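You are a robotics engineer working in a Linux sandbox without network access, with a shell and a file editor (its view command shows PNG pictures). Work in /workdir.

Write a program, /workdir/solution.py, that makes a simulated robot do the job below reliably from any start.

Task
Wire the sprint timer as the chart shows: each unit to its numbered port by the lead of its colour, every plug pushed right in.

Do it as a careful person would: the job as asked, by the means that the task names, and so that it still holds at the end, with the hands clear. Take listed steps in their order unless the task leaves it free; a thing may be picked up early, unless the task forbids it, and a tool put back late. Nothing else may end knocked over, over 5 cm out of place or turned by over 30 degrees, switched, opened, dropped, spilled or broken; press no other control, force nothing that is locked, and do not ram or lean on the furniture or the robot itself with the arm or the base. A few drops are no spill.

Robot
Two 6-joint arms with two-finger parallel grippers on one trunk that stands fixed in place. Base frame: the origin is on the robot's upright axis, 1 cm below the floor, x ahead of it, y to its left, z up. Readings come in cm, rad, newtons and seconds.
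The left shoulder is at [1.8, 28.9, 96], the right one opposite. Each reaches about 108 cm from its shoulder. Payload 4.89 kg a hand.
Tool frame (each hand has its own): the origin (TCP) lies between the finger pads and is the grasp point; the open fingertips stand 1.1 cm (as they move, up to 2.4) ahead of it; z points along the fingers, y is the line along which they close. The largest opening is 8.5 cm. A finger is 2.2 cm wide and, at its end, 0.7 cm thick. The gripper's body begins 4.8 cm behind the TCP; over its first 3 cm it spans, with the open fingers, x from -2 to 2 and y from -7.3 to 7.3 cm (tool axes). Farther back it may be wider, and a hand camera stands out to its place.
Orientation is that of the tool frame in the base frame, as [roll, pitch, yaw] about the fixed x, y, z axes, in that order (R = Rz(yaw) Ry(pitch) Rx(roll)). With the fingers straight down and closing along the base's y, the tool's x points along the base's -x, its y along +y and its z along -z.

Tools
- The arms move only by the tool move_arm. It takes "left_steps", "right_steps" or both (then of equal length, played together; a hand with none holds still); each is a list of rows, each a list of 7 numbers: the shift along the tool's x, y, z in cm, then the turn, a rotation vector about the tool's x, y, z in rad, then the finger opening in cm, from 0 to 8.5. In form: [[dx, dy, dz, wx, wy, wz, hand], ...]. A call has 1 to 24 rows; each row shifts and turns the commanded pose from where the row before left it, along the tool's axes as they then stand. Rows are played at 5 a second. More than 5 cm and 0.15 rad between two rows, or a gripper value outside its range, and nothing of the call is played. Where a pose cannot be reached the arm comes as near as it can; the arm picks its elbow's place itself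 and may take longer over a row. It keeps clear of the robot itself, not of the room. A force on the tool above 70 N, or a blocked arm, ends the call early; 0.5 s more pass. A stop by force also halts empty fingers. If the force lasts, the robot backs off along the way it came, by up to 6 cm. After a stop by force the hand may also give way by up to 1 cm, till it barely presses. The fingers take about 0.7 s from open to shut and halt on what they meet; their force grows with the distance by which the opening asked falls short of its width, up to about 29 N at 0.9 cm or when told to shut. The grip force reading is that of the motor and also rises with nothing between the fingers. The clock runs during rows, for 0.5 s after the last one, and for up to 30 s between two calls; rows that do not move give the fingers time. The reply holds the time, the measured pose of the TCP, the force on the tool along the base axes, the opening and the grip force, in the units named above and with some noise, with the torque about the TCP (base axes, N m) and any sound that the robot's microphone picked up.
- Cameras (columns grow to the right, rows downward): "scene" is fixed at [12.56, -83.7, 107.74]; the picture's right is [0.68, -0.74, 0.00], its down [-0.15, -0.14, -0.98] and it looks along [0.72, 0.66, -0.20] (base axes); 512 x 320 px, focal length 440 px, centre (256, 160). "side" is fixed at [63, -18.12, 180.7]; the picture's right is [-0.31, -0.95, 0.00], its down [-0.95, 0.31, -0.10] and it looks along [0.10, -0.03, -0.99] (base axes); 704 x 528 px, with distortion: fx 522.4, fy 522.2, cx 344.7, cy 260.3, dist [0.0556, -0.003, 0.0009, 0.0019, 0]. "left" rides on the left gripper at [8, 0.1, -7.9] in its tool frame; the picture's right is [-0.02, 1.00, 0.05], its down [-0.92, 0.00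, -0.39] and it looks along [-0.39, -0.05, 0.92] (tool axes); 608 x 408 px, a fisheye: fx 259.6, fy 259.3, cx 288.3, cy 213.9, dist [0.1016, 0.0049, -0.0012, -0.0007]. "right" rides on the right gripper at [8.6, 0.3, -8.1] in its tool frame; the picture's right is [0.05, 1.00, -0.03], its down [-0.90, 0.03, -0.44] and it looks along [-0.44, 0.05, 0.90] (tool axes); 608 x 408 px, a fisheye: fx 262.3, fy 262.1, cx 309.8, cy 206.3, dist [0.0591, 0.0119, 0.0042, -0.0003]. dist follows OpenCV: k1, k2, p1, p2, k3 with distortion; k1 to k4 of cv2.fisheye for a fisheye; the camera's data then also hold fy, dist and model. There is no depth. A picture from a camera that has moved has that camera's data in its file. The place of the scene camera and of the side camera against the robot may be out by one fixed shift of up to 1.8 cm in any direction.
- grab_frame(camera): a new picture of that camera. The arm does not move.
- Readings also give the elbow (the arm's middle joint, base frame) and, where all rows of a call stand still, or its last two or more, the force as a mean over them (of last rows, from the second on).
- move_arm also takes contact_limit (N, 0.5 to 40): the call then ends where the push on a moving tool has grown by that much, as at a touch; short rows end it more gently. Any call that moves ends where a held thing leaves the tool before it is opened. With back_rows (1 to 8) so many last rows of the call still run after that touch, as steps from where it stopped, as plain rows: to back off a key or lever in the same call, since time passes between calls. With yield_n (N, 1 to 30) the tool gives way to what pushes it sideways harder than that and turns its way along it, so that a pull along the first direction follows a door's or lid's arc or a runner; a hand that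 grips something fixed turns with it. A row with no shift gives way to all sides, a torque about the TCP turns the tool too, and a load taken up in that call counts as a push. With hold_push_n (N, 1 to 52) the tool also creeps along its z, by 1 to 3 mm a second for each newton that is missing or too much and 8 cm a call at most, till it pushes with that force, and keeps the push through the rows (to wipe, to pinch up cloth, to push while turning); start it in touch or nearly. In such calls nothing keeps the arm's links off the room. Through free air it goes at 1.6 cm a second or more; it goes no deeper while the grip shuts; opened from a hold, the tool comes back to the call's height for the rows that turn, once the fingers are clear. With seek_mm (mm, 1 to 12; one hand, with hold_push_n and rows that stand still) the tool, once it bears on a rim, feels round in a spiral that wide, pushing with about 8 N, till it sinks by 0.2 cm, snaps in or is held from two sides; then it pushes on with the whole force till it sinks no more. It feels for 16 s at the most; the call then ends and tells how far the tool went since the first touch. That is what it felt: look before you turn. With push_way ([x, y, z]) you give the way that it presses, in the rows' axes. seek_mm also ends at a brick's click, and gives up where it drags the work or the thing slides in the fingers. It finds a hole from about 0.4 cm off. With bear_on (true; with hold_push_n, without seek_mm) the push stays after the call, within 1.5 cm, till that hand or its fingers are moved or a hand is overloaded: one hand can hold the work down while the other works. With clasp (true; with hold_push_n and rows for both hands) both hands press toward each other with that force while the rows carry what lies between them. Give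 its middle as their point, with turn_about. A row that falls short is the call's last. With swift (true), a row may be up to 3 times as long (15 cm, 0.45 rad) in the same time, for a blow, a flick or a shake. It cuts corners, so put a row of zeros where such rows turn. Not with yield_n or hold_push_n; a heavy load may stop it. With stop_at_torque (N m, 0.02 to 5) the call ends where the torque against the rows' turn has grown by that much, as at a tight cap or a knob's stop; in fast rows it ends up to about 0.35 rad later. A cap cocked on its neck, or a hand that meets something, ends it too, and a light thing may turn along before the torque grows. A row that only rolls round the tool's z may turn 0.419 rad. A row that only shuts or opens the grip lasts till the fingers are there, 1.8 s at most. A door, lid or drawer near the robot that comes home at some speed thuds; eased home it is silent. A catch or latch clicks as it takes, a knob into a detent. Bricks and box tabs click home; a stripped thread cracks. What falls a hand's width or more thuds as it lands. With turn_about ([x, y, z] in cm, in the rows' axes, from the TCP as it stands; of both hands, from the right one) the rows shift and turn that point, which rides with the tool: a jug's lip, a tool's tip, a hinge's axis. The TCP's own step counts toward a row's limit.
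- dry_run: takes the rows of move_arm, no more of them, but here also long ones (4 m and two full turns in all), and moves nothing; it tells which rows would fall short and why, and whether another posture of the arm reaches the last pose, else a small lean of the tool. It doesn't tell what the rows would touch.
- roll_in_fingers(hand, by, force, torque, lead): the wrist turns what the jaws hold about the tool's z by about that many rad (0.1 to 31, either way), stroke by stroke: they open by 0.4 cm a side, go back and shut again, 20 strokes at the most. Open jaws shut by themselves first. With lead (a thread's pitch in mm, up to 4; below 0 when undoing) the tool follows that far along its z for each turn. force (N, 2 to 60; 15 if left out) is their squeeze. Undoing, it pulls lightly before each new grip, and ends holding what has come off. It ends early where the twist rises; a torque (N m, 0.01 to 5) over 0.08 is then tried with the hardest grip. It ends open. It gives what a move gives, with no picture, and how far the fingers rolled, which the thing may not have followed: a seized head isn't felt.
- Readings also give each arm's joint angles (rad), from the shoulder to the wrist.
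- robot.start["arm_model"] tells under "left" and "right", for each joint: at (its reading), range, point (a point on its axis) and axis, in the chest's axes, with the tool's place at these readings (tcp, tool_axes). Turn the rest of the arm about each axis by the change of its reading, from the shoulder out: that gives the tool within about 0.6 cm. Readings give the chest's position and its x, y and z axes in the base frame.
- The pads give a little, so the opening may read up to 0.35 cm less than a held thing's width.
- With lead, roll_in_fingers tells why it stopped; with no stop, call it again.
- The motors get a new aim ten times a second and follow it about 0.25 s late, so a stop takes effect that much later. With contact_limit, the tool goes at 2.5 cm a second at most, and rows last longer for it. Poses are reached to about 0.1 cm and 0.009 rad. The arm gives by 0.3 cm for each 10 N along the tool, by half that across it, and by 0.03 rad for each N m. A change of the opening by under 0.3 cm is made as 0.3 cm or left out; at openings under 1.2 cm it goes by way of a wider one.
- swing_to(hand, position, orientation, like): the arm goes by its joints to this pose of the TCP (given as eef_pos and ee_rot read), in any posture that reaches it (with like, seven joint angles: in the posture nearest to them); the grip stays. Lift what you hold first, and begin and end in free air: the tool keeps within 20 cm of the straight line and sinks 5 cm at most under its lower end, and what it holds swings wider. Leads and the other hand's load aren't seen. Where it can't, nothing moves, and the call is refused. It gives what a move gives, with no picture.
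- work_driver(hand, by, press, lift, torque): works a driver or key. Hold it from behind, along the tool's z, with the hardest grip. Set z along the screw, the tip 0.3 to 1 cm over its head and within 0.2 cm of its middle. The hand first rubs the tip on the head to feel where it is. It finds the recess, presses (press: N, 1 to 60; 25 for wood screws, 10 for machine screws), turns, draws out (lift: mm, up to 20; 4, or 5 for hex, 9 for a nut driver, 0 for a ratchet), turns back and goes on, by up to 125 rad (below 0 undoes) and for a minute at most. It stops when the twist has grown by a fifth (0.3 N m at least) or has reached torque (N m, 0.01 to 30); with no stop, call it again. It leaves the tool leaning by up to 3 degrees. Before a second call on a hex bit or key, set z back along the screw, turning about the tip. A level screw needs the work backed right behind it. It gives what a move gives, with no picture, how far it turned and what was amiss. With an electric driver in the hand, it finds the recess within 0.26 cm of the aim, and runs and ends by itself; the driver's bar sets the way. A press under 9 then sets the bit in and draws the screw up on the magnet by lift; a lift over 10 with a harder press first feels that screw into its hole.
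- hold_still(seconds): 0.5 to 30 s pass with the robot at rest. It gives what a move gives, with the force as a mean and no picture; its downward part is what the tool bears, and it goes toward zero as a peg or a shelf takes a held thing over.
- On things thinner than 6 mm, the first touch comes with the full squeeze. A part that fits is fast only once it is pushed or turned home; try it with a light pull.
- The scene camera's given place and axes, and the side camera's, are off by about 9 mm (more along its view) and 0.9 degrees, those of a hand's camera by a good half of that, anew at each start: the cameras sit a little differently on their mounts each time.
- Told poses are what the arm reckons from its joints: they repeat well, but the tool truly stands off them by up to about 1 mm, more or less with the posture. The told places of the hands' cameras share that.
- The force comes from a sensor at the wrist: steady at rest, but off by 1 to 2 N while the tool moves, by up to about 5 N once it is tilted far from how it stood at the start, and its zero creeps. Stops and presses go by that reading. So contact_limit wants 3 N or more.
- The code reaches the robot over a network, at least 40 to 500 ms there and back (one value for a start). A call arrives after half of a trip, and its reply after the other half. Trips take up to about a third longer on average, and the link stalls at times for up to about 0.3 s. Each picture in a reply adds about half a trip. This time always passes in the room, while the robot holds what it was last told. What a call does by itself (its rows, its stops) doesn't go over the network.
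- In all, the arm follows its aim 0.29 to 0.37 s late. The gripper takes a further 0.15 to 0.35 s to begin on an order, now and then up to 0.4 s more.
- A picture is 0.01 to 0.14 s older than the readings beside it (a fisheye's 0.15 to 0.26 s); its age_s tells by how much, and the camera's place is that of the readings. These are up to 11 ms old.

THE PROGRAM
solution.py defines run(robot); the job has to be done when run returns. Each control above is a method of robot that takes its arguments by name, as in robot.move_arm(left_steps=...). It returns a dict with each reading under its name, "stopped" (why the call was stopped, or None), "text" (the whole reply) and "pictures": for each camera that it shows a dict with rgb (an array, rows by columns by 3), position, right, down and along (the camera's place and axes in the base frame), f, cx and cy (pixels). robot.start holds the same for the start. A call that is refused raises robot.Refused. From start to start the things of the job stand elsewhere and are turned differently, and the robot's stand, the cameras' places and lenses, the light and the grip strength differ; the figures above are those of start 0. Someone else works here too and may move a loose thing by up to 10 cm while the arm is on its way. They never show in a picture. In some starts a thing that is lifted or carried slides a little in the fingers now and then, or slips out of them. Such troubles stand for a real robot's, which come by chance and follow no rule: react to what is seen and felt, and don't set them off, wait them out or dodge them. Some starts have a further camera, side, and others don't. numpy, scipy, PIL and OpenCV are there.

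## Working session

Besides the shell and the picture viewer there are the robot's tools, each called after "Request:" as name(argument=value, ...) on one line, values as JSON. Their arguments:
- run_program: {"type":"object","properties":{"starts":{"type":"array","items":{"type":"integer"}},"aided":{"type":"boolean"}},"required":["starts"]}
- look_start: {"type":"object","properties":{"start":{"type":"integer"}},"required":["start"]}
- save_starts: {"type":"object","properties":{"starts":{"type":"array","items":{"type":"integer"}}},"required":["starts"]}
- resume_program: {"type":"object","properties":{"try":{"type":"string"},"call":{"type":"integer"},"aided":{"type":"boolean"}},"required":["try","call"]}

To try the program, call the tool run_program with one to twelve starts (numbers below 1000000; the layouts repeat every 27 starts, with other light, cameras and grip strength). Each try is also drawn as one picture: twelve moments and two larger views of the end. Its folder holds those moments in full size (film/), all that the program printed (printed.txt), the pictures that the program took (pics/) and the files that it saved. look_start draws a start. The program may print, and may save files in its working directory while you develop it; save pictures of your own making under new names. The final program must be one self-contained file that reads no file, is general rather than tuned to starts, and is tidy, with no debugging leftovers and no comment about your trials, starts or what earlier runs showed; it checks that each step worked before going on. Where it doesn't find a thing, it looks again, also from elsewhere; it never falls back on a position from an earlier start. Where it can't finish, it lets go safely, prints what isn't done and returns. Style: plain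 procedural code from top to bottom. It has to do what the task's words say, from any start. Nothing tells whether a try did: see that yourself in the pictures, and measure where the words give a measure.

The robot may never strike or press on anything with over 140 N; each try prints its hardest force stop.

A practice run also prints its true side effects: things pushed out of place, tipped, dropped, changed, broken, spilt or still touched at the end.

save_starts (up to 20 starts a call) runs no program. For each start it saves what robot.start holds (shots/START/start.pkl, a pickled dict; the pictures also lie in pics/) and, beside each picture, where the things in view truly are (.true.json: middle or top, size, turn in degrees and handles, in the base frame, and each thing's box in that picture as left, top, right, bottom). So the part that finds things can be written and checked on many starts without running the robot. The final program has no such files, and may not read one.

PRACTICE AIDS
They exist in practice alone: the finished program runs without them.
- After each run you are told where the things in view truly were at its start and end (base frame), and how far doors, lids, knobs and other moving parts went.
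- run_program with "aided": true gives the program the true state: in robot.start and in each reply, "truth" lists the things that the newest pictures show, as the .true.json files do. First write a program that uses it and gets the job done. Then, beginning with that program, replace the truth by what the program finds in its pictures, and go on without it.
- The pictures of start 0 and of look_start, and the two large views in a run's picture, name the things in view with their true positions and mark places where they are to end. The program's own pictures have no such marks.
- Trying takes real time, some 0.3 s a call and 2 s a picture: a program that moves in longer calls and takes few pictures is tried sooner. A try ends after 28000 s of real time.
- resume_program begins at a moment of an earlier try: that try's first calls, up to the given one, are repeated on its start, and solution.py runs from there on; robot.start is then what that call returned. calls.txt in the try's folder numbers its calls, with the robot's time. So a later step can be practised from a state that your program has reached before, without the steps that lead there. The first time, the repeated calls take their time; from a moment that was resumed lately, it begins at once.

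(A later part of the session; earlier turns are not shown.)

```bash
cd /workdir && cat src/30_survey.py src/40_chart.py
```

```text
# ---------------------------------------------------------------- finding the bench

def coloured_pixels(view):
    rgb = cv2.GaussianBlur(view["rgb"], (0, 0), 0.7)
    ratio = np.log((rgb + 12.0) / (cv2.medianBlur(rgb, 31) + 12.0))
    red = ratio[..., 0] - ratio[..., 1:].mean(2)
    green = 0.866 * (ratio[..., 1] - ratio[..., 2])
    rows, columns = np.nonzero((np.hypot(red, green) > 0.4) & (np.ptp(rgb, axis=2) > 20))
    return np.stack([columns, rows], 1), np.degrees(np.arctan2(green, red))[rows, columns]


def find_leads(views):
    """The rough middle of the leads: where two views of their colours fall together."""
    seen = [coloured_pixels(view) for view in views]
    lowest = min(view["pose"][2, 3] for view in views)
    bins = (np.arange(20.0, 121), np.arange(-90.0, 91), [-180, -60, 12, 35, 80, 180])
    best, middle = 0.15, None
    for height in np.arange(lowest - 65, lowest - 20, 0.5):
        maps = []
        for view, (pixels, hues) in zip(views, seen):
            counts = np.histogramdd(np.c_[on_plane(view, pixels, height * Z, Z)[:, :2], hues], bins)[0]
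            maps.append(ndimage.gaussian_filter((counts > 0).astype(float), (0.8, 0.8, 0)))
        both = (maps[0] * maps[1]).sum(2)
        score = both.sum() / np.sqrt((maps[0] ** 2).sum() * (maps[1] ** 2).sum() + 1.0)
        if score > best and both.max() > 0.05:
            spans = [np.percentile(edges[cells], [5, 95]) for edges, cells in zip(bins, np.nonzero(both > 0.05))]
            best, middle = score, np.r_[np.mean(spans, 1), height]
    return middle


def ring_scores(picture, cell):
    """How much each place of a rectified picture looks like a socket's ring."""
    half = int(round(1.15 / cell))
    radius = np.hypot(*np.mgrid[-half:half + 1, -half:half + 1]) * cell
    ring = np.clip((radius - RING_RADII[0]) / 0.2 + 0.5, 0, 1) * np.clip((RING_RADII[1] - radius) / 0.2 + 0.5, 0, 1)
    score = cv2.matchTemplate(picture, ring.astype(np.float32), cv2.TM_CCOEFF_NORMED)
    inside = cv2.erode(picture, np.ones((2 * half - 1,) * 2, np.uint8)) > 0
    return np.pad(score, half) * inside


def rings_on_plane(view, centre, along, length, height, cell, least):
    """The rings in an upright rectangle, each as a point in it and a score."""
    corner = centre - along * length / 2 + Z * height / 2
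    points = grid(corner, along * cell, -Z * cell, int(length / cell) + 1, int(height / cell) + 1)
    found = peaks(ring_scores(sample(view, "grey", points), cell), least, int(1.5 / cell))
    return [(corner + (along * column - Z * row) * cell, score) for column, row, score in found]


def find_row(views):
    """A point of the row of sockets and the heading into them, from two views; None if it isn't seen."""
    spots = []
    for view in views:
        found = []
        for heading, distance in itertools.product(np.array([-20, 0, 20]) * DEG, (6, 12, 19, 27)):
            found += rings_on_plane(view, flat(heading) * distance + SOCKET_HEIGHT * Z,
                                    flat(heading - np.pi / 2), 120, 24, 0.15, 0.55)
        pixels = np.zeros((0, 2))
        for point, _ in sorted(found, key=lambda ring: -ring[1]):
            pixel = project(view, point)
            if not (np.linalg.norm(pixels - pixel, axis=1) < 6).any():
                pixels = np.vstack([pixels, pixel])
        if len(pixels) < 5:
            return None
        spots.append(pixels[:20])
    best, row = 3.5, None
    for heading, distance in itertools.product(np.arange(-40, 40.1) * DEG, np.arange(0, 35, 0.5)):
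        ahead = flat(heading)
        one, other = (on_plane(view, pixels, ahead * distance, ahead) for view, pixels in zip(views, spots))
        agreement = np.exp(-((one[:, None] - other) ** 2).sum(2).min(1) / 5)
        level = np.exp(-(one[:, None, 2] - one[:, 2]) ** 2 / 2) * agreement
        weights = level[level.sum(1).argmax()]
        if weights.sum() > best:
            best, row = weights.sum(), (weights @ one / weights.sum(), heading)
    return row


def go_near(job, hand, position, heading, tilt):
    """Travel to a pose for looking, drawn back or pushed out till the arm reaches it."""
    for extra in (0, -4, 4, -8, 8, -12, -16):
        pose = hand_pose(position + extra * X, heading * DEG, tilt * DEG)
        if (extra <= 0 or position[2] > 20) and solve_arm(job, hand, pose) is not None:
            return travel(job, hand, pose)
    return False


def park(job, hand):
    if abs(job["aim"][hand][1, 3]) < PARKING[1] - 1 or job["aim"][hand][2, 3] < PARKING[2] - 1:
        go_near(job, hand, PARKING * [1, SIDE[hand], 1], 0, 0)


def find_bench(job):
    """Move the frame to the foot of the row of sockets; gives their places along it, or None."""
    middle = find_leads([make_view(job["robot"].start["pictures"][hand], hand) for hand in HANDS])
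    for tilt in (15, 30):
        if middle is None:
            for hand in HANDS:
                move(job, hand, hand_pose(job["aim"][hand][:3, 3] + 4 * Z, 0, tilt * DEG))
            middle = find_leads([look(job, hand) for hand in HANDS])
    if middle is None:
        return None
    middle[1] = np.mean([middle[1]] + [job["aim"][hand][1, 3] for hand in HANDS])
    for hand in HANDS:
        change_frame(job, hand, frame(np.eye(3), middle))
    for ahead, aside, height in ((-3, 16, 20), (4, 20, 20), (-10, 16, 18), (0, 26, 22)):
        for hand in HANDS:
            go_near(job, hand, np.array([ahead, aside * SIDE[hand], height]), 0, 40)
        views = [look(job, hand) for hand in HANDS]
        row = find_row(views)
        if row is None:
            continue
        point, along = row[0], flat(row[1] + np.pi / 2)
        places = np.sort([(ring - point) @ along for view in views
                          for ring, _ in rings_on_plane(view, point, along, 130, 5, 0.1, 0.55)])
        places = np.array([group.mean() for group in np.split(places, np.nonzero(np.diff(places) > 2.2)[0] + 1)])
        if len(places) == 2 * LEADS:
            origin = frame(Rotation.from_rotvec(row[1] * Z).as_matrix(),
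                           point + along * places.mean() - SOCKET_HEIGHT * Z)
            for hand in HANDS:
                change_frame(job, hand, origin)
            return places - places.mean()
    return None


def ring_pixel(view, point, reach):
    """Where the picture shows the ring that is expected at a point, if it shows it well."""
    sight = point - view["pose"][:3, 3]
    if unit(sight)[0] < 0.55 or np.linalg.norm(sight) > 42:
        return None
    found = rings_on_plane(view, point, -Y, 2.4 + 2 * reach, 2.4 + 2 * reach, 0.05, 0.72)
    return project(view, found[0][0]) if found else None


def calibrate(job, views, places):
    """Fit the cameras' mounts, the bench frame and the sockets to the rings seen. None if they don't fit."""

    def unpack(values):
        mounts, origins = {}, {}
        for hand, part in zip(HANDS, values[:12].reshape(2, 6)):
            mounts[hand] = frame(Rotation.from_rotvec(part[3:] * DEG).as_matrix(), part[:3])
            origins[hand] = frame(Rotation.from_rotvec(values[17] * DEG * Z).as_matrix(),
                                  values[15] * X + values[16] * Z + 0.02 * SIDE[hand] * values[12:15])
        for view in views:
            hand = view["hand"]
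            view["pose"] = np.linalg.solve(origins[hand], job["to_bench"][hand] @ view["told"] @ mounts[hand])
        return mounts, origins, np.outer(values[18:], Y) + SOCKET_HEIGHT * Z

    def misses(values):
        sockets = unpack(values)[2]
        return np.concatenate([(project(view, sockets[indices]) - pixels).ravel()
                               for view, indices, pixels in seen] + [0.5 * values[:15]])

    values = np.r_[np.zeros(18), places]
    for reach in (1.6, 0.5):
        sockets, seen = unpack(values)[2], []
        for view in views:
            pixels = [ring_pixel(view, socket, reach) for socket in sockets]
            indices = [index for index, pixel in enumerate(pixels) if pixel is not None]
            if indices:
                seen.append((view, indices, np.array([pixels[index] for index in indices])))
        fit = least_squares(misses, values, loss="soft_l1", f_scale=0.7)
        values = fit.x
    fewest = min(sum(view["hand"] == hand for view, _, _ in seen) for hand in HANDS)
    if fewest < 4 or np.abs(fit.fun).mean() > 0.6:
        return None
    job["mount"], origins, sockets = unpack(values)
    for hand in HANDS:
        change_frame(job, hand, origins[hand])
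    return sockets


def survey(job):
    """Look at the row from several sides with each hand. Gives the sockets and the views."""
    places = find_bench(job)
    if places is None:
        return None, []
    views = []
    for aside in (0, 3):
        for hand in HANDS:
            park(job, OTHER[hand])
            for x, y, z, heading, tilt in SURVEY_POSES:
                go_near(job, hand, np.array([x, (y + aside) * SIDE[hand], z]), heading * SIDE[hand], tilt)
                views.append(look(job, hand))
        sockets = calibrate(job, views, places)
        if sockets is not None:
            return sockets, views
    return None, views


# ---------------------------------------------------------------- reading the chart

def find_bars(picture):
    """The left and right ends of the chart's coloured lines, from the top down."""
    paper = cv2.medianBlur(cv2.dilate(picture, np.ones((15, 15), np.uint8)), 61)
    labels, count = ndimage.label((np.hypot(*tint(picture, paper)) > 0.11) & (paper.min(2) > 30))
    bars = []
    for label in range(1, count + 1):
        spots = np.argwhere(labels == label)[:, ::-1]
        if len(spots) > 100:
            spread, axes = np.linalg.eigh(np.cov(spots.T))
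            half = axes[:, 1] * np.sign(axes[0, 1]) * np.sqrt(3 * spread[1])
            if half[0] > max(20, 2 * abs(half[1])) and spread[1] > 20 * spread[0]:
                bars.append([spots.mean(0) - half, spots.mean(0) + half])
    bars = np.array(sorted(bars, key=lambda bar: bar[0][1])).reshape(-1, 2, 2)
    alike = [np.abs(bars - bar)[:, :, 0].max(1) < 0.3 * (bar[1, 0] - bar[0, 0]) for bar in bars]
    return bars[max(alike, key=np.sum)] if alike else bars


def flat_chart(view):
    """The chart's rows seen squarely, each ROW high, with the lines in the middle third; or None."""
    picture = sample(view, "rgb", grid(np.array([22.0, 35.0, 36.0]), -0.1 * Y, -0.1 * Z, 700, 380))
    bars = find_bars(picture)
    if len(bars) not in (LEADS - 1, LEADS):
        return None
    best, chart = 0.25, None
    for rows in itertools.combinations(range(LEADS), len(bars)):
        ends = np.array([(side * BAR, (row + 0.5) * ROW) for row in rows for side in (1.25, 2.25)])
        warp = cv2.findHomography(bars.reshape(-1, 2), ends)[0]
        if warp is None or np.abs(cv2.perspectiveTransform(bars, warp).reshape(-1, 2) - ends).max() > 0.2 * ROW:
            continue
        strips = cv2.warpPerspective(picture, warp, (int(3.5 * BAR), LEADS * ROW)).reshape(LEADS, ROW, -1, 3)
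        paper = np.median(strips[:, :, int(1.4 * BAR):int(2.1 * BAR)])
        boxes = np.percentile(strips[:, :, int(2.35 * BAR):int(2.9 * BAR)], 45, axis=(1, 2, 3))
        if 1 - boxes.max() / paper > best:
            best, chart = 1 - boxes.max() / paper, strips
    return chart


def socket_label(views, socket, width, top):
    """The writing over a socket, cut out of the view that shows it best."""
    points = grid(socket + [0.15, width / 2, top], -0.04 * Y, -0.04 * Z, int(width / 0.04), int((top - 1.45) / 0.04))
    sights = [points.mean((0, 1)) - view["pose"][:3, 3] for view in views]
    detail = [sight[0] / (sight @ sight) * sample(view, "clear", points).mean() ** 20
              for view, sight in zip(views, sights)]
    return sample(views[int(np.argmax(detail))], "grey", points)


def likeness(strips, labels, widths, heights):
    """How well each label is found in each strip of the chart, at the size that suits best."""
    scores = np.zeros((len(strips), len(labels)))
    for (column, label), size in itertools.product(enumerate(labels), itertools.product(widths, heights)):
        pattern = cv2.GaussianBlur(cv2.resize(label, size, interpolation=cv2.INTER_AREA), (0, 0), 0.8)
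        found = [cv2.matchTemplate(strip, pattern, cv2.TM_CCOEFF_NORMED).max() for strip in strips]
        scores[:, column] = np.maximum(scores[:, column], found)
    return scores


def pair_off(scores):
    """The best column for each row, no column twice, and by how much that beats any other choice."""
    rows, columns = linear_sum_assignment(scores, maximize=True)
    others = []
    for barred in zip(rows, columns):
        rest_scores = scores.copy()
        rest_scores[barred] = -9
        others.append(rest_scores[linear_sum_assignment(rest_scores, maximize=True)].sum())
    return columns, scores[rows, columns].sum() - max(others)


def line_colours(chart):
    """How well each colour's name suits the line in each row of the chart."""
    lines = np.median(chart[:, :, int(1.4 * BAR):int(2.1 * BAR)], axis=2)
    red, green = tint(lines, np.median(lines, axis=1, keepdims=True))
    red, green = (part[:, ROW // 2 - 3:ROW // 2 + 4].mean(1) for part in (red, green))
    vivid = np.clip(np.hypot(red, green) / 0.15, 0, 1)
    return np.array([1 - vivid if hue is None else vivid * np.cos(np.arctan2(green, red) - hue * DEG)
                     for hue in HUES.values()]).T


def read_chart(job, views, sockets):
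    """For each colour the two sockets that its lead joins; None if the chart can't be read."""
    order = np.argsort(np.abs(sockets[:, 1]))
    ports, units = order[:LEADS], order[LEADS:]
    names = [socket_label(views, sockets[index], 7.2, 3.0) for index in units]
    numbers = [socket_label(views, sockets[index], 1.8, 4.05) for index in ports]
    evidence = []
    for (x, y, z, heading, tilt), hand in itertools.product(CHART_POSES, HANDS[::-1]):
        park(job, OTHER[hand])
        go_near(job, hand, np.array([x, y * SIDE[hand], z]), heading * SIDE[hand], tilt)
        chart = flat_chart(look(job, hand))
        if chart is None:
            continue
        grey = chart.mean(3, dtype=np.float32)
        evidence.append([line_colours(chart),
                         likeness(grey[:, :, :int(1.3 * BAR)], names, range(122, 144, 3), (27, 30, 33)),
                         likeness(grey[:, :, int(2.7 * BAR):3 * BAR], numbers, (13, 15, 17), (19, 21, 23))])
        choices, margins = zip(*(pair_off(scores) for scores in np.mean(evidence, 0)))
        if len(evidence) > 1 and min(margins) > 0.2 / len(evidence) ** 2:
            return {list(HUES)[colour]: [int(units[name]), int(ports[number])] for colour, name, number in zip(*choices)}
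    return None
```

```bash
cd /workdir && cat src/50_plugs.py src/60_grip.py src/70_wire.py dev/debug.py
```

```text
# ---------------------------------------------------------------- finding the plugs

def table_colour(view):
    points = grid(np.array([-3.0, 55.0, 0.0]), -Y, -X, 110, 26)
    seen = sample(view, "clear", points) > 0.9
    return np.median(sample(view, "rgb", points)[seen] if seen.sum() > 20 else view["rgb"].reshape(-1, 3), axis=0)


def from_above(view, points):
    """Maps of a level grid of points: hue, its strength, whiteness, bare table and the detail seen."""
    seen = (sample(view, "clear", points) > 0.9) & (points[..., 0] < -0.2)
    picture, neutral = sample(view, "rgb", points), table_colour(view)
    picture = picture[tuple(ndimage.distance_transform_edt(~seen, return_indices=True)[1])]
    ground = cv2.medianBlur(picture, 61)
    grey = (ground / neutral).mean(2, keepdims=True) * neutral
    colour, ground_colour = np.array(tint(picture, grey)), np.array(tint(ground, grey))
    strength = np.minimum(np.hypot(*colour), np.hypot(*(colour - ground_colour)))
    table = cv2.morphologyEx(np.uint8(np.hypot(*ground_colour) < 0.12), cv2.MORPH_OPEN, np.ones((41, 81), np.uint8)) > 0
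    light = cv2.GaussianBlur(np.float32((picture / neutral).min(2)), (0, 0), 0.7) + 0.01
    beside = cv2.morphologyEx(light, cv2.MORPH_OPEN, cv2.getStructuringElement(cv2.MORPH_ELLIPSE, (23, 23)))
    white = np.minimum(light / (grey[..., 0] / neutral[0] + 0.01) - 0.97, light / beside - 1.08)
    sight = points - view["pose"][:3, 3]
    return {"hue": np.arctan2(colour[1], colour[0]), "strength": strength * seen, "table": seen & table,
            "white": np.maximum(white, 0) * (seen & table & (strength < 0.15)),
            "detail": seen * -sight[..., 2] / np.linalg.norm(sight, axis=2) ** 3}


def colour_strengths(top, shift):
    """For each colour a map of how strongly it shows, for a camera whose hues are shifted so."""
    named = [name for name in HUES if HUES[name] is not None]
    apart = np.abs([wrap(top["hue"] - shift - HUES[name] * DEG) for name in named])
    nearest = np.where(apart.min(0) < 30 * DEG, apart.argmin(0), -1)
    maps = {name: np.float32(top["strength"] * (nearest == index)) for index, name in enumerate(named)}
    return dict(maps, white=np.float32(top["white"]))


def make_palette(top):
    """How a camera shows the leads: the shift of its hues, and each colour's strength on a barrel."""
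    vivid = top["hue"][top["strength"] > 0.3]
    shifts = np.arange(-14, 14.1, 0.5) * DEG
    fits = [sum(np.sqrt(np.exp(-(wrap(vivid - hue * DEG - shift) / (6 * DEG)) ** 2).sum())
                for hue in HUES.values() if hue is not None) for shift in shifts]
    palette = {"shift": shifts[np.argmax(fits)]}
    for colour, strength in colour_strengths(top, palette["shift"]).items():
        palette[colour] = max(0.2, cv2.medianBlur(cv2.erode(strength, np.ones((5, 5), np.uint8)), 5).max())
    palette["white"] *= 0.6
    return palette


def colour_layers(top, palette):
    """For each colour a map of how surely its lead covers each place."""
    return {colour: np.clip(2 * strength / palette[colour] - 0.4, 0, 1)
            for colour, strength in colour_strengths(top, palette["shift"]).items()}


@functools.cache
def plug_pattern(degrees):
    """Weights that sum to one on a plug of this heading: a barrel, nothing round it, a cord behind."""
    points = grid(3.5 * (X + Y), -CELL * Y, -CELL * X, 71, 71)
    along, aside = points @ flat(degrees * DEG), np.abs(points @ flat((degrees + 90) * DEG))

    def strip(back, front, half):
        return np.clip(np.minimum(np.minimum(along - back, front - along), half - aside) / 0.15 + 0.5, 0, 1)

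    barrel, cord = strip(-BARREL_END, BARREL_END, BARREL_RADIUS), strip(-3.3, -BARREL_END, CORD_RADIUS)
    around = strip(-2.3, 2.2, 1.3) * (1 - barrel) * (1 - strip(-3.3, 0, 0.5))
    pin = strip(BARREL_END + 0.2, 3.3, 0.4)
    return np.float32(sum(weight * part / part.sum()
                          for weight, part in ((0.85, barrel), (0.15, cord), (-0.8, around), (-0.1, pin))))


def cord_behind(layer, corner, place, heading):
    """How surely the colour goes on behind a plug, farther than a pin would."""
    ways = np.array([flat(heading + turn) for turn in np.arange(-40, 41) * DEG])
    cells = (corner - place + np.arange(5.0, 8.0, 0.5)[:, None, None] * ways) / CELL
    return ndimage.map_coordinates(layer, [cells[..., 0], cells[..., 1]], order=1).max(1).mean()


def find_plugs(layer, corner):
    """The plugs in a colour's map, best first, each with its barrel's middle and its heading."""
    padded, plugs = np.pad(layer, 50), []
    for column, row, _ in peaks(cv2.GaussianBlur(layer, (0, 0), 5), 0.4, 15)[:8]:
        column, row = int(column), int(row)
        patch = padded[row:row + 101, column:column + 101]
        scores = {degrees: cv2.matchTemplate(patch, plug_pattern(degrees), cv2.TM_CCORR) for degrees in range(0, 360, 3)}
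        best = max(scores, key=lambda degrees: scores[degrees].max())
        for degrees in (best, (best + 180) % 360):
            for across, down, score in peaks(scores[degrees], 0.4, 9)[:1]:
                place = corner - CELL * ((row + down - 15) * X + (column + across - 15) * Y)
                score += 0.15 * cord_behind(layer, corner, place, degrees * DEG)
                plugs.append({"place": place, "heading": wrap(degrees * DEG), "score": float(score)})
    plugs.sort(key=lambda plug: -plug["score"])
    return [plug for index, plug in enumerate(plugs) if plug["score"] > 0.55
            and all(np.linalg.norm(plug["place"] - better["place"]) > 1.3 for better in plugs[:index])]


def scan(job, views, corner, columns, rows):
    """What the views show of a part of the table: the leads' maps and the plugs that lie there."""
    points = grid(corner, -CELL * Y, -CELL * X, columns, rows)
    tops = [from_above(view, points) for view in views]
    for view, top in zip(views, tops):
        if view["hand"] not in job["palette"]:
            job["palette"][view["hand"]] = make_palette(top)
    best = np.argmax([top["detail"] for top in tops], axis=0)
    each = [colour_layers(top, job["palette"][view["hand"]]) for view, top in zip(views, tops)]
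    layers = {colour: np.choose(best, [layer[colour] for layer in each]) for colour in HUES}
    plugs = [dict(plug, colour=colour) for colour in HUES for plug in find_plugs(layers[colour], corner)]
    return {"points": points, "layers": layers, "plugs": plugs, "views": views,
            "table": np.choose(best, [top["table"] for top in tops])}


def overview(job, variant=0):
    """Scan the whole table with both hands' cameras."""
    x, y, z, tilt = OVERVIEW_POSES[variant % len(OVERVIEW_POSES)]
    for hand in sorted(HANDS, key=lambda hand: job["aim"][hand][2, 3]):
        move(job, hand, raised(job["aim"][hand], TRAVEL_HEIGHT))
        job["opening"][hand] = WIDE_OPEN
        go_near(job, hand, np.array([x, y * SIDE[hand], z]), 0, tilt)
    return scan(job, [look(job, hand) for hand in HANDS], np.array([0.0, 62.0, BARREL_RADIUS]), 1240, 400)


def close_look(job, hand, plug):
    """Scan the table round a plug from straight above it; None if the hand can't get there."""
    for turn, tilt in itertools.product((0, 15, -15, 60, -60), (0, 15)):
        heading = plug["heading"] + turn * DEG
        pose = hand_pose(np.r_[plug["place"][:2], TRAVEL_HEIGHT] + 6 * flat(heading), heading, tilt * DEG)
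        if solve_arm(job, hand, pose) is not None and travel(job, hand, pose):
            return scan(job, [look(job, hand)], plug["place"] + 12 * (X + Y), 240, 240)
    return None


def barrel_outline(radius):
    """Points on the outline of a barrel of this radius, as it is seen from behind and above."""
    ends = [(along, radius * np.sin(angle), radius * np.cos(angle))
            for along, angles in ((BARREL_END, np.arange(5, 70, 8)), (-BARREL_END, np.arange(85, 145, 7)))
            for angle in np.r_[angles, -angles] * DEG]
    return np.array(ends)


def fit_held(job, view, colour, held):
    """How a plug truly sits between the fingers, and how well the picture bears that out."""
    rgb, neutral = cv2.GaussianBlur(np.float32(view["rgb"]), (0, 0), 0.6), table_colour(view)
    if HUES[colour] is None:
        shade = (rgb / neutral).min(2) - 0.3
    else:
        red, green = tint(rgb, neutral)
        off = wrap(np.arctan2(green, red) - HUES[colour] * DEG - job["palette"][view["hand"]]["shift"])
        shade = np.hypot(red, green) * (np.abs(off) < 0.6) / job["palette"][view["hand"]][colour]
    view["shade"] = np.float32(np.maximum(shade, 0))
    best = np.array([0.0, 0.3, 0.0])
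    for spans in ((1.2, 1.0, 0.4), (0.3, 0.25, 0.08)):
        trials = best + spans * np.array(list(itertools.product(np.linspace(-1, 1, 25), repeat=3)))
        turns = Rotation.from_rotvec(np.outer(-trials[:, 2], Y)).as_matrix()
        shifts = np.outer(trials[:, 0], X) + np.outer(trials[:, 1], Z)
        inner, outer = (sample(view, "shade", apply(view["tool"] @ held, barrel_outline(radius) @ turns.transpose(0, 2, 1) + shifts[:, None]))
                        for radius in (BARREL_RADIUS - 0.07, BARREL_RADIUS + 0.07))
        support = np.tanh(4 * (inner - outer)).mean(1)
        choice = np.argmax(support - 0.03 * np.log1p((trials / (0.1, 0.15, 0.07)) ** 2).sum(1))
        best = trials[choice]
    print("FIT", best / (1, 1, DEG), support[choice])
    return held @ frame(turns[choice], shifts[choice]), support[choice]


# ---------------------------------------------------------------- taking a plug

def plug_frame(place, heading):
    return frame(Rotation.from_rotvec(heading * Z).as_matrix(), place)


@functools.cache
def gripper_points(opening):
    parts = np.array(list(itertools.product(np.linspace(0, 1, 5), repeat=3)))
    return np.concatenate([box[0] + parts * (box[7] - box[0]) for box in gripper_boxes(opening)])


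def collides(job, pose, opening):
    """Whether the gripper would meet the timer, the units or the plugs that are in them."""
    x, y, z = apply(pose, gripper_points(opening)).T
    hits = (np.abs(y) < ROW_END + 0.5) & ((x > -0.1) & (z < ROW_HEIGHT + 0.4) | (x > 1.5) & (z < ROW_TOP))
    for index in job["plugged"]:
        hits |= (x > -4.2) & (np.abs(y - job["sockets"][index, 1]) < 1.0) & (z < SOCKET_HEIGHT + 1.0)
    return hits.any()


def grasp_pose(place, heading, tilt, lean, clearance):
    """The pose with the fingers either side of a place and their lowest corner just off the table."""
    pose = hand_pose(place, heading, tilt, lean)
    tips = apply(pose, list(itertools.product((-1.1, 1.1), (-1.35, 1.35), [FINGERTIP])))
    return shifted(pose, pose[:3, 2] * (clearance - tips[:, 2].min()) / pose[2, 2])


def clutter(table, plug):
    """The places, along and aside from a plug, where something else lies or where nothing was seen."""
    points = table["points"]
    local = apply(np.linalg.inv(plug_frame(plug["place"], plug["heading"])), points)
    along, aside = local[..., 0], np.abs(local[..., 1])
    own = (aside < 1.05) & (along < 2.0)
    taken = np.zeros(along.shape, bool)
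    for colour, layer in table["layers"].items():
        mine = own & (colour == plug["colour"])
        mine |= (aside < 0.6) & (np.abs(along - 3.1) < 1.8) & (colour in ("white", plug["colour"]))
        taken |= ndimage.binary_opening((layer > 0.5) & ~mine, np.ones((3, 3)))
    for other in table["plugs"]:
        if other is not plug and other["score"] > 0.7:
            pin = apply(np.linalg.inv(plug_frame(other["place"], other["heading"])), points)
            taken |= (np.abs(pin[..., 0] - 3.0) < 1.6) & (np.abs(pin[..., 1]) < 0.5)
            taken |= (np.abs(pin[..., 0]) < 1.8) & (np.abs(pin[..., 1]) < 1.1)
    return local[taken & (np.abs(along) < 7) & (aside < 4)][:, :2]


def socket_pose(job, index, held, gap):
    """The tool's pose that has a held plug in line with a socket, so far short of home."""
    return frame(np.eye(3), job["sockets"][index] - (BARREL_END + gap) * X) @ np.linalg.inv(held)


def held_plug(pose, place, heading):
    """How a lying plug sits in the tool once the fingers have closed on it and centred it."""
    along = unit(flat(heading) @ pose[:3, :3] * [1, 0, 1])
    return frame(np.array([along, Y, np.cross(along, Y)]).T, apply(np.linalg.inv(pose), place) * [1, 0, 1])


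def plan_grip(job, table, plug, index, hands):
    """The best way to grip a plug: to plug it into the socket if that can be, else only to shift it."""
    spots, options = clutter(table, plug), []
    for offset, opening in itertools.product(BARREL_GRIPS + OTHER_GRIPS, (3.0, 2.2)):
        opening -= 0.7 * (offset in OTHER_GRIPS)
        covered = ((np.abs(spots[:, 0] - offset) < 1.25) & (np.abs(spots[:, 1]) < opening / 2 + 0.85)).sum() * CELL ** 2
        for tilt, lean, turn in itertools.product((12, 20, 28, 0, -15), (0, 8, -8, 15, -15, 22, -22, 30, -30), (0, 8, -8)):
            firm = offset in BARREL_GRIPS and covered < 0.06 and tilt > 0 and tilt + 1.3 * abs(lean) < 32
            cost = (10 * (not firm) + 20 * covered + abs(tilt - 12 * firm) / 16 + (lean / 12) ** 2 + abs(turn) / 4
                    + 0.5 * (3 - opening) + 0.6 * abs(offset - BARREL_GRIPS[0]) + 2 * (offset < -2))
            options.append((cost, firm, offset, opening, tilt * DEG, lean * DEG, turn * DEG))
    for last_resort in (False, True):
        reaches = {}
        for cost, firm, offset, opening, tilt, lean, turn in sorted(options):
            pose = grasp_pose(plug["place"] + offset * flat(plug["heading"]), plug["heading"] + turn, tilt, lean,
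                              max(0.0, 0.2 - 0.6 * abs(lean)))
            if not (firm or last_resort) or collides(job, pose, opening):
                continue
            held = held_plug(pose, plug["place"], plug["heading"])
            for hand in hands:
                if (hand, tilt, lean, turn) not in reaches:
                    needed = [pose] if last_resort else [pose, socket_pose(job, index, held, -1.5)]
                    reaches[hand, tilt, lean, turn] = all(solve_arm(job, hand, each) is not None for each in needed)
                if reaches[hand, tilt, lean, turn]:
                    return {"hand": hand, "pose": pose, "opening": opening, "firm": not last_resort,
                            "cost": max(cost, 10 * last_resort), "offset": offset}
    return None


def let_go(job, hand, opening=3.0):
    grip(job, hand, opening)
    pose = job["aim"][hand]
    clear = shifted(pose, -3 * pose[:3, 2])
    move(job, hand, clear, raised(clear, TRAVEL_HEIGHT), step=1.5)


def take(job, plan):
    """Come down on the planned grip and close. Gives the width held, or zero if the way was blocked."""
    hand, pose = plan["hand"], plan["pose"]
    job["opening"][hand] = plan["opening"]
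    if not travel(job, hand, shifted(pose, -3 * pose[:3, 2])):
        return 0.0
    move(job, hand, pose, step=0.4, contact_limit=6)
    if np.linalg.norm(measured(job, hand)[:3, 3] - pose[:3, 3]) > 0.6:
        return 0.0
    if abs(pose[2, 1]) > 0.1:
        move(job, hand, pose)
    return grip(job, hand, 0.0)


def free_place(job, table, plug, hand, held):
    """The tool's pose that lays a held plug down nearby, clear of other leads and with its cord trailing."""
    others = np.max([layer for colour, layer in table["layers"].items() if colour != plug["colour"]], axis=0) > 0.5
    own = table["layers"][plug["colour"]] > 0.5
    own &= np.linalg.norm(table["points"] - plug["place"], axis=2) > 5
    room = ndimage.distance_transform_edt(table["table"] & ~others & ~own)[::10, ::10].ravel() * CELL
    places = table["points"][::10, ::10].reshape(-1, 3)
    trail = places - plug["place"] + 8 * flat(plug["heading"])
    headings = np.arctan2(trail[:, 1], trail[:, 0])
    cost = (3 * np.maximum(0, 4.5 - room) + 0.2 * np.abs(np.linalg.norm(places - plug["place"], axis=1) - 8)
            + np.abs(wrap(headings - plug["heading"])) + 2 * np.maximum(0, np.abs(headings) - 2.2)
            + np.maximum(0, np.abs(places[:, 0] + 17) - 7) + 0.1 * np.abs(places[:, 1])
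            + 2 * np.maximum(0, 10 - np.linalg.norm(trail, axis=1)))
    for index, colour in job["plugged"].items():
        if colour == plug["colour"]:
            cost += np.maximum(0, np.linalg.norm(places - job["sockets"][index], axis=1) - 38)
    for best in np.argsort(cost)[:60]:
        pose = plug_frame(places[best] + 0.2 * Z, headings[best]) @ np.linalg.inv(held)
        if not collides(job, pose, 3.0) and solve_arm(job, hand, pose) is not None:
            return pose
    return None


def lay_down(job, table, plug, hand, held):
    pose = free_place(job, table, plug, hand, held)
    if pose is not None:
        move(job, hand, *way_over(job, hand, pose, pose[2, 3] + 0.8), contact_limit=PULL_LIMIT)
    pose = job["aim"][hand]
    move(job, hand, shifted(pose, min(0.0, BARREL_RADIUS + 0.2 - (pose @ held)[2, 3]) * Z), contact_limit=5)
    let_go(job, hand)


# ---------------------------------------------------------------- plugging in

def enter(job, hand, index, held):
    """Feel the pin into the socket's mouth. Gives the shift at which it went in, or None."""
    for aside, up in ENTRY_TRIES:
        shift = np.array([0.0, aside, up])
        move(job, hand, shifted(socket_pose(job, index, held, 3.7), shift), step=0.5)
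        if move(job, hand, shifted(socket_pose(job, index, held, 2.2), shift), step=0.12, contact_limit=6):
            return shift
        if (measured(job, hand) @ held)[0, 3] > -PIN_END + 0.5:
            return shift
        move(job, hand, shifted(job["aim"][hand], -0.7 * X), step=0.5)
    return None


def push_home(job, hand, index, held, shift):
    """Push till the plug snaps in. True if it did."""
    for gap in (0.3, *np.arange(-0.3, -2.6, -0.3)):
        job["aim"][hand], pose = job["aim"][hand], shifted(socket_pose(job, index, held, gap), shift)
        move(job, hand, pose, step=0.25)
        if job["reply"]["stopped"]:
            return False
        job["aim"][hand] = pose
        if "snap" in job["reply"]["text"]:
            return True
        if -force(job, hand)[0] > 52:
            break
    return False


def plug_in(job, hand, index, held):
    """Carry the held plug to its socket and push it home."""
    if not move(job, hand, *way_over(job, hand, socket_pose(job, index, held, 5.0), CARRY_HEIGHT), contact_limit=PULL_LIMIT):
        return False
    look(job, hand)
    shift = enter(job, hand, index, held)
    if shift is None:
        return False
    done = push_home(job, hand, index, held, shift)
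    move(job, hand, frame(job["aim"][hand][:3, :3], measured(job, hand)[:3, 3] + 0.1 * X))
    let_go(job, hand)
    return True


def choose(job, table, wiring):
    """The plug to deal with next, its socket and the hand for it; None if no plug can be reached."""
    choices = []
    for colour, pair in wiring.items():
        free = sorted(index for index in pair if index not in job["plugged"])
        plugs = [plug for plug in table["plugs"] if plug["colour"] == colour][:len(free)]
        if len(plugs) == 2:
            plugs.sort(key=lambda plug, way=sum(flat(each["heading"] + np.pi / 2) for each in plugs): plug["place"] @ way)
        for plug, index in zip(plugs, free):
            middle = apply(np.linalg.inv(job["to_bench"]["left"]), (plug["place"] + job["sockets"][index]) / 2)
            plan = plan_grip(job, table, plug, index, HANDS if middle[1] > 0 else HANDS[::-1])
            if plan:
                cost = -plug["place"][0] + 0.7 * plan["cost"] - 10 * (len(free) == 1) + 6 * job["setbacks"].count(colour)
                choices.append((cost, plug, index, plan["hand"]))
    return min(choices, key=lambda choice: choice[0])[1:] if choices else None


def wire_one(job, table, plug, index, hand):
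    """Plug one plug in, or lay it where it can be gripped better. True if it went in."""
    park(job, OTHER[hand])
    near = close_look(job, hand, plug)
    seen = [each for each in (near["plugs"] if near else []) if each["colour"] == plug["colour"]
            and np.linalg.norm(each["place"] - plug["place"]) < 2]
    plan = plan_grip(job, near, seen[0], index, [hand]) if seen else None
    print("PLAN", plug, seen, index, plan and {k: v for k, v in plan.items() if k != "pose"}, plan and hand_angles(plan["pose"]) / DEG)
    if plan is None:
        return False
    plug = seen[0]
    width = take(job, plan)
    held = held_plug(measured(job, hand), plug["place"], plug["heading"])
    job["held"] = (plug["colour"], held, index)
    if width < 0.2:
        let_go(job, hand, plan["opening"])
        return False
    if plan["firm"] and 1.2 < width < 1.6 and plug_in(job, hand, index, held):
        job["plugged"][index] = plug["colour"]
        return True
    lay_down(job, table, plug, hand, held)
    return False


def run(robot):
    job = begin(robot)
    job["sockets"], views = survey(job)
    wiring = read_chart(job, views, job["sockets"])
    print(wiring)
    misses = 0
    for _ in range(24):
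        table = overview(job, misses)
        if len(job["plugged"]) == 2 * LEADS or misses > 3:
            break
        choice = choose(job, table, wiring)
        if choice is None:
            misses += 1
        elif not wire_one(job, table, *choice):
            job["setbacks"].append(choice[0]["colour"])
    say(job["plugged"], job["setbacks"])

import pickle
DBG = {"views": [], "n": 0}
_look = look
def look(job, hand):
    rb = job["robot"]
    class Spy:
        def __getattr__(self, k): return getattr(rb, k)
        def grab_frame(self, **kw):
            r = rb.grab_frame(**kw); DBG["truth"] = r.get("truth"); return r
    job["robot"] = Spy()
    try: v = _look(job, hand)
    finally: job["robot"] = rb
    v["to_bench"] = job["to_bench"][hand].copy(); v["truth"] = DBG["truth"]
    import sys
    v["by"] = sys._getframe(1).f_code.co_name
    DBG["n"] += 1; v["id"] = DBG["n"]; v["clock"] = job["reply"]["clock"]
    d = {k: x for k, x in v.items() if k in ("f","fy","cx","cy","dist","hand","told","pose","tool","opening","id","clock","to_bench","truth","by")}
    d["job"] = {k: job.get(k) for k in ("held", "sockets", "plugged", "palette", "to_bench", "mount", "setbacks", "wiring")}
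    d["png"] = cv2.imencode(".png", v["rgb"])[1]
    pickle.dump(d, open(f"v{DBG['n']:03d}.pkl", "wb"))
    print("   look", v["id"], hand, v["by"])
    return v
def brief(job, hand):
    r = job["reply"]
    ex = [l for l in r['text'].split('\n') if not l.startswith(('left_', 'right_', 'chest', 'clock', 'stopped')) and 'allow a turn' not in l]
    return f"t={r['clock']} p={r[hand+'_eef_pos']} a={np.round(hand_angles(measured(job,hand))/DEG,1).tolist()} F={r[hand+'_ft_force']} M={r[hand+'_moment']} w={r[hand+'_grip_width']} g={r[hand+'_grip_force']} {(r['stopped'] or '')[:150]} {ex or ''}"
_move = move
def move(job, hand, *goals, **kw):
    ok = _move(job, hand, *goals, **kw)
    print("   mv", hand[0], "ok" if ok else "NO", kw or "", np.round(goals[-1][:3,3],2).tolist(), brief(job, hand))
    return ok
np.set_printoptions(precision=3, suppress=True, linewidth=200)
import builtins
LOG = open("log.txt", "w", buffering=1)
def print(*a, **k):
    builtins.print(*a, **k, file=LOG)
def say(*a):
    builtins.print(*a); print(*a)
def truth(job, cam="side"):
    r = job["robot"].grab_frame(camera=cam)
    return r.get("truth", [])
```

```bash
cd /workdir/dev && cat off.py ov.py lg.py ih.py t5.py sv.py t7.py; ls ../runs/009_start9 | head -80; ls ../shots
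```

```text
import glob,pickle,os,json,sys
sys.path.insert(0,'/workdir/dev')
from mont import mont
for f in sorted(glob.glob('/workdir/src/*.py')): exec(compile(open(f).read(),f,'exec'))
np.set_printoptions(precision=3, suppress=True, linewidth=200)
def loadv(f):
    v=pickle.load(open(f,'rb')); v['rgb']=cv2.imdecode(v.pop('png'),1); v['grey']=v['rgb'].mean(2,dtype=np.float32); v['clear']=clear_part(v,v['tool'],v['opening']); return v
def loadviews(d): return [loadv(f) for f in sorted(glob.glob(d+'/v*.pkl'))]
def bgr(x): return np.ascontiguousarray(x[:,:,::-1])

def load008(s):
    d=f'/workdir/runs/008_start{s}'; vs=loadviews(d); cal=pickle.load(open(d+'/cal.pkl','rb'))
    for v in vs:
        v['clear']=clear_part(v,v['tool'],v['opening'])
        if v['id'] in cal['poses']: v['pose']=cal['poses'][v['id']]
    return vs,[v for v in vs if v['id'] in cal['poses']],cal['sockets']
# overview sequence of a run as ortho maps: ov.py run [cols] [scale] [from] [to]
from off import *
d='/workdir/runs/'+sys.argv[1]; cols=int(sys.argv[2]) if len(sys.argv)>2 else 4; sc=float(sys.argv[3]) if len(sys.argv)>3 else 0.4
a=int(sys.argv[4]) if len(sys.argv)>4 else 0; b=int(sys.argv[5]) if len(sys.argv)>5 else 999
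def ortho(l,r):
    pts=grid(np.array([5,55,0.73]),-0.1*Y,-0.1*X,1100,440); out=[]
    for v in (l,r): out.append(np.clip(sample(v,'rgb',pts)/table_colour(v)*130,0,255).astype(np.uint8))
    im=bgr(np.hstack([out[0][:,:550],out[1][:,550:]])); cv2.putText(im,f"v{l['id']}",(5,430),0,1.4,(0,255,255),3); return im
vs=[v for v in loadviews(d) if v['by']=='overview' and a<=v['id']<=b]
mont([ortho(l,r) for l,r in zip(vs[::2],vs[1::2])],'/tmp/a.png',cols,sc)
import re,sys
for run in sys.argv[1:]:
    print('==',run); out=''; last=''
    for l in open(f'/workdir/runs/{run}/log.txt'):
        if l.startswith('   look'): last=l.split()[1]
        if l.startswith('PLAN'):
            print(out)
            l=re.sub(r"np\.float\d+\(|array\(|[\)']","",l)
            pl=re.findall(r"place: \[\s*(\S+?)\s*,\s*(\S+?)\s*,.*?heading: (\S+), score: (\S+), colour: (\w+)",l)
            p=pl[min(1,len(pl)-1)]
            m=re.search(r"\] (\d+) (.*)$",l.strip()); rest=re.sub(r"(\d\.\d)\d+",r"\1",m.group(2)); rest=re.sub(r"\w+: |[{},]","",rest); rest=re.sub(r"\s+"," ",rest)
            out=f"v{last} {p[4]} ({float(p[0]):.0f},{float(p[1]):.0f},{float(p[2])*57.3:.0f}) s{float(p[3]):.2f} >{m.group(1)} {rest} |"; held=False
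        elif l.startswith('   mv') and out:
            w=float(re.search(r" w=(\S+)",l).group(1)); g=float(re.search(r" g=(\S+)",l).group(1))
            if g>10 and not held: out+=f" w{w}"; held=True
            if ' NO ' in l: out+=" NO"+re.sub(r"[{}' ]|step|contact_limit|:","",(re.search(r"\{.*?\}",l) or [''])[0])+("(reach)" if 'out of reach' in l else '')+("(left)" if 'leav' in l or 'left the' in l else '')
            if 'snap' in l: out+=" SNAP"+re.search(r"F=\[(\S+?),",l).group(1)
            elif 'heard' in l: out+=" "+re.search(r"heard: (\w+)",l).group(1)
    print(out)
from off import *
def inhand(runs):
    out=[]
    for d in runs:
        for f in sorted(glob.glob(d+'/v*.pkl')):
            if pickle.load(open(f,'rb'))['by'] in('plug_in','see_held'):
                v=loadv(f); v['run']=os.path.basename(d); out.append(v)
    return out
def true_held(v):
    col,held,idx=v['job']['held']; exp=v['tool']@held
    best=None
    for t in v['truth'] or []:
        if t['name']==col+' plug':
            p=apply(v['to_bench'],t['centre']); d=p-apply(exp,[1,0,0])
            if np.linalg.norm(d)<2.5: best=(d,t['tilt'])
    return best
if __name__=='__main__':
    vs=inhand(sorted(glob.glob('../runs/009*'))); ims=[]
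    for v in vs:
        col,held,idx=v['job']['held']; exp=v['tool']@held; th=true_held(v)
        im=bgr(v['rgb']); c=project(v,apply(exp,[0.3,0,0])).astype(int)
        im=cv2.resize(im[c[1]-75:c[1]+75,c[0]-40:c[0]+40],None,fx=2,fy=2,interpolation=cv2.INTER_CUBIC)
        for s in (-1.5,1.5):
            a=np.linspace(0,6.283,16); P=project(v,apply(exp,np.c_[a*0+s,0.73*np.cos(a),0.73*np.sin(a)]))
            for p in P: im[int((p[1]-c[1]+75)*2+1),int((p[0]-c[0]+40)*2+1)]=(255,0,255)
        p=project(v,apply(exp,[4.5,0,0])); cv2.circle(im,(int((p[0]-c[0]+40)*2+1),int((p[1]-c[1]+75)*2+1)),2,(255,0,255),-1)
        im=im[::-1,::-1].copy(); cv2.putText(im,f"{v['run'][9:]}:{v['id']}",(2,12),0,0.45,(0,255,255))
        if th: cv2.putText(im,f"{th[0][0]:.1f} {th[0][1]:.1f} {th[0][2]:.1f} {th[1]}",(2,292),0,0.45,(0,255,255))
        ims.append(im)
    mont(ims,'/tmp/a.png',12,1)
from ih import *
import time, builtins, off
off.print=lambda *a:None
vs=inhand(sorted(glob.glob('../runs/'+sys.argv[1]+'*'))); E=[]
for v in vs:
    col,held,idx=v['job']['held']; th=true_held(v); t=time.time()
    h,s=fit_held(v['job'],v,col,held); d=np.linalg.inv(held)@h; c=apply(d,[1,0,0])-X; pitch=np.arcsin(d[2,0])/DEG
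    tip=apply(d,[4.5,0,0])[2]; tt=th[0][2]+3.5*np.sin((th[1]-90)*DEG-np.arcsin((v['tool']@held)[2,0])) if th else np.nan
    E.append(tip-tt)
    print(f"{v['run'][9:]}:{v['id']} {col:6} s{s:.2f} fit {c[0]:.2f} {c[2]:.2f} {pitch:.1f} tip {tip:.2f}", f"| {th[0][0]:.2f} {th[0][2]:.2f} {th[1]-90} tip {tt:.2f}" if th else '')
print(np.nanmean(E),np.nanstd(E),time.time()-t)
from off import *
d=sys.argv[1]; 
if d=='last': d=sorted(glob.glob('/workdir/runs/*'))[-1]
elif not d.startswith('/'): d='/workdir/runs/'+d
cols=int(sys.argv[2]); sc=float(sys.argv[3]); ids=[int(a) for a in sys.argv[4:]]
ims=[]
for i in ids:
    v=loadv(f'{d}/v{i:03d}.pkl'); im=bgr(v['rgb'][::-1,::-1]); cv2.putText(im,f"{i} {v['hand']} t={v['clock']}",(5,400),0,0.6,(0,255,255),2); ims.append(im)
mont(ims,'/tmp/a.png',cols,sc)
from off import *
class R: pass
def jobfor(s):
    r=R(); r.start=pickle.load(open(f'../shots/{s}/start.pkl','rb')); job=begin(r); T={}
    for f in glob.glob(f'../shots/{s}/pics/*.true.json'):
        tr=json.load(open(f)); tr=tr if isinstance(tr,list) else tr['things']
        for t in tr: T[t['name']]=t
    return job,T
job,T=jobfor(2); print({k:v for k,v in T.items() if 'plug' not in k and 'lead' not in k})
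for s in (0,4,16,20,22):
    job,T=jobfor(s); cal=pickle.load(open(f'../runs/008_start{s}/cal.pkl','rb')); job.update(sockets=cal['sockets'],to_bench=cal['to_bench'])
    B=np.linalg.inv(cal['to_bench']['left']); print(s,B[:3,3],round(np.arctan2(B[1,0],B[0,0])/DEG))
    for h in HANDS:
        row=[]
        for i in range(11,-1,-1):
            ok='--'
            for tilt in (12,20,28,36):
                p=np.array([0,0,.73]); held=held_plug(grasp_pose(p-0.3*X,0,tilt*DEG,0,0.2),p,0)
                if solve_arm(job,h,socket_pose(job,i,held,-1.5)) is not None: ok=str(tilt); break
            row.append(ok)
        print('  ',h[0],' '.join(row),'| dead headings at (-20,0):',[a for a in range(-180,180,4) if solve_arm(job,h,hand_pose([-20,0,3],a*DEG,12*DEG)) is None])
calls.txt
film
film.png
log.txt
pics
printed.txt
solution.py
v001.pkl
v002.pkl
v003.pkl
v004.pkl
v005.pkl
v006.pkl
v007.pkl
v008.pkl
v009.pkl
v010.pkl
v011.pkl
v012.pkl
v013.pkl
v014.pkl
v015.pkl
v016.pkl
v017.pkl
v018.pkl
v019.pkl
v020.pkl
v021.pkl
v022.pkl
v023.pkl
v024.pkl
v025.pkl
v026.pkl
v027.pkl
v028.pkl
v029.pkl
v030.pkl
v031.pkl
v032.pkl
v033.pkl
v034.pkl
v035.pkl
v036.pkl
v037.pkl
v038.pkl
v039.pkl
v040.pkl
v041.pkl
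v042.pkl
v043.pkl
v044.pkl
v045.pkl
v046.pkl
v047.pkl
v048.pkl
v049.pkl
v050.pkl
v051.pkl
v052.pkl
v053.pkl
v054.pkl
v055.pkl
v056.pkl
v057.pkl
v058.pkl
v059.pkl
v060.pkl
v061.pkl
v062.pkl
v063.pkl
v064.pkl
v065.pkl
v066.pkl
v067.pkl
v068.pkl
v069.pkl
v070.pkl
v071.pkl
v072.pkl
v073.pkl
0
1
10
1000
11
12
13
14
15
16
17
18
19
2
20
21
22
23
24
25
26
27
28
3
4
5
54321
6
7
8
9
```

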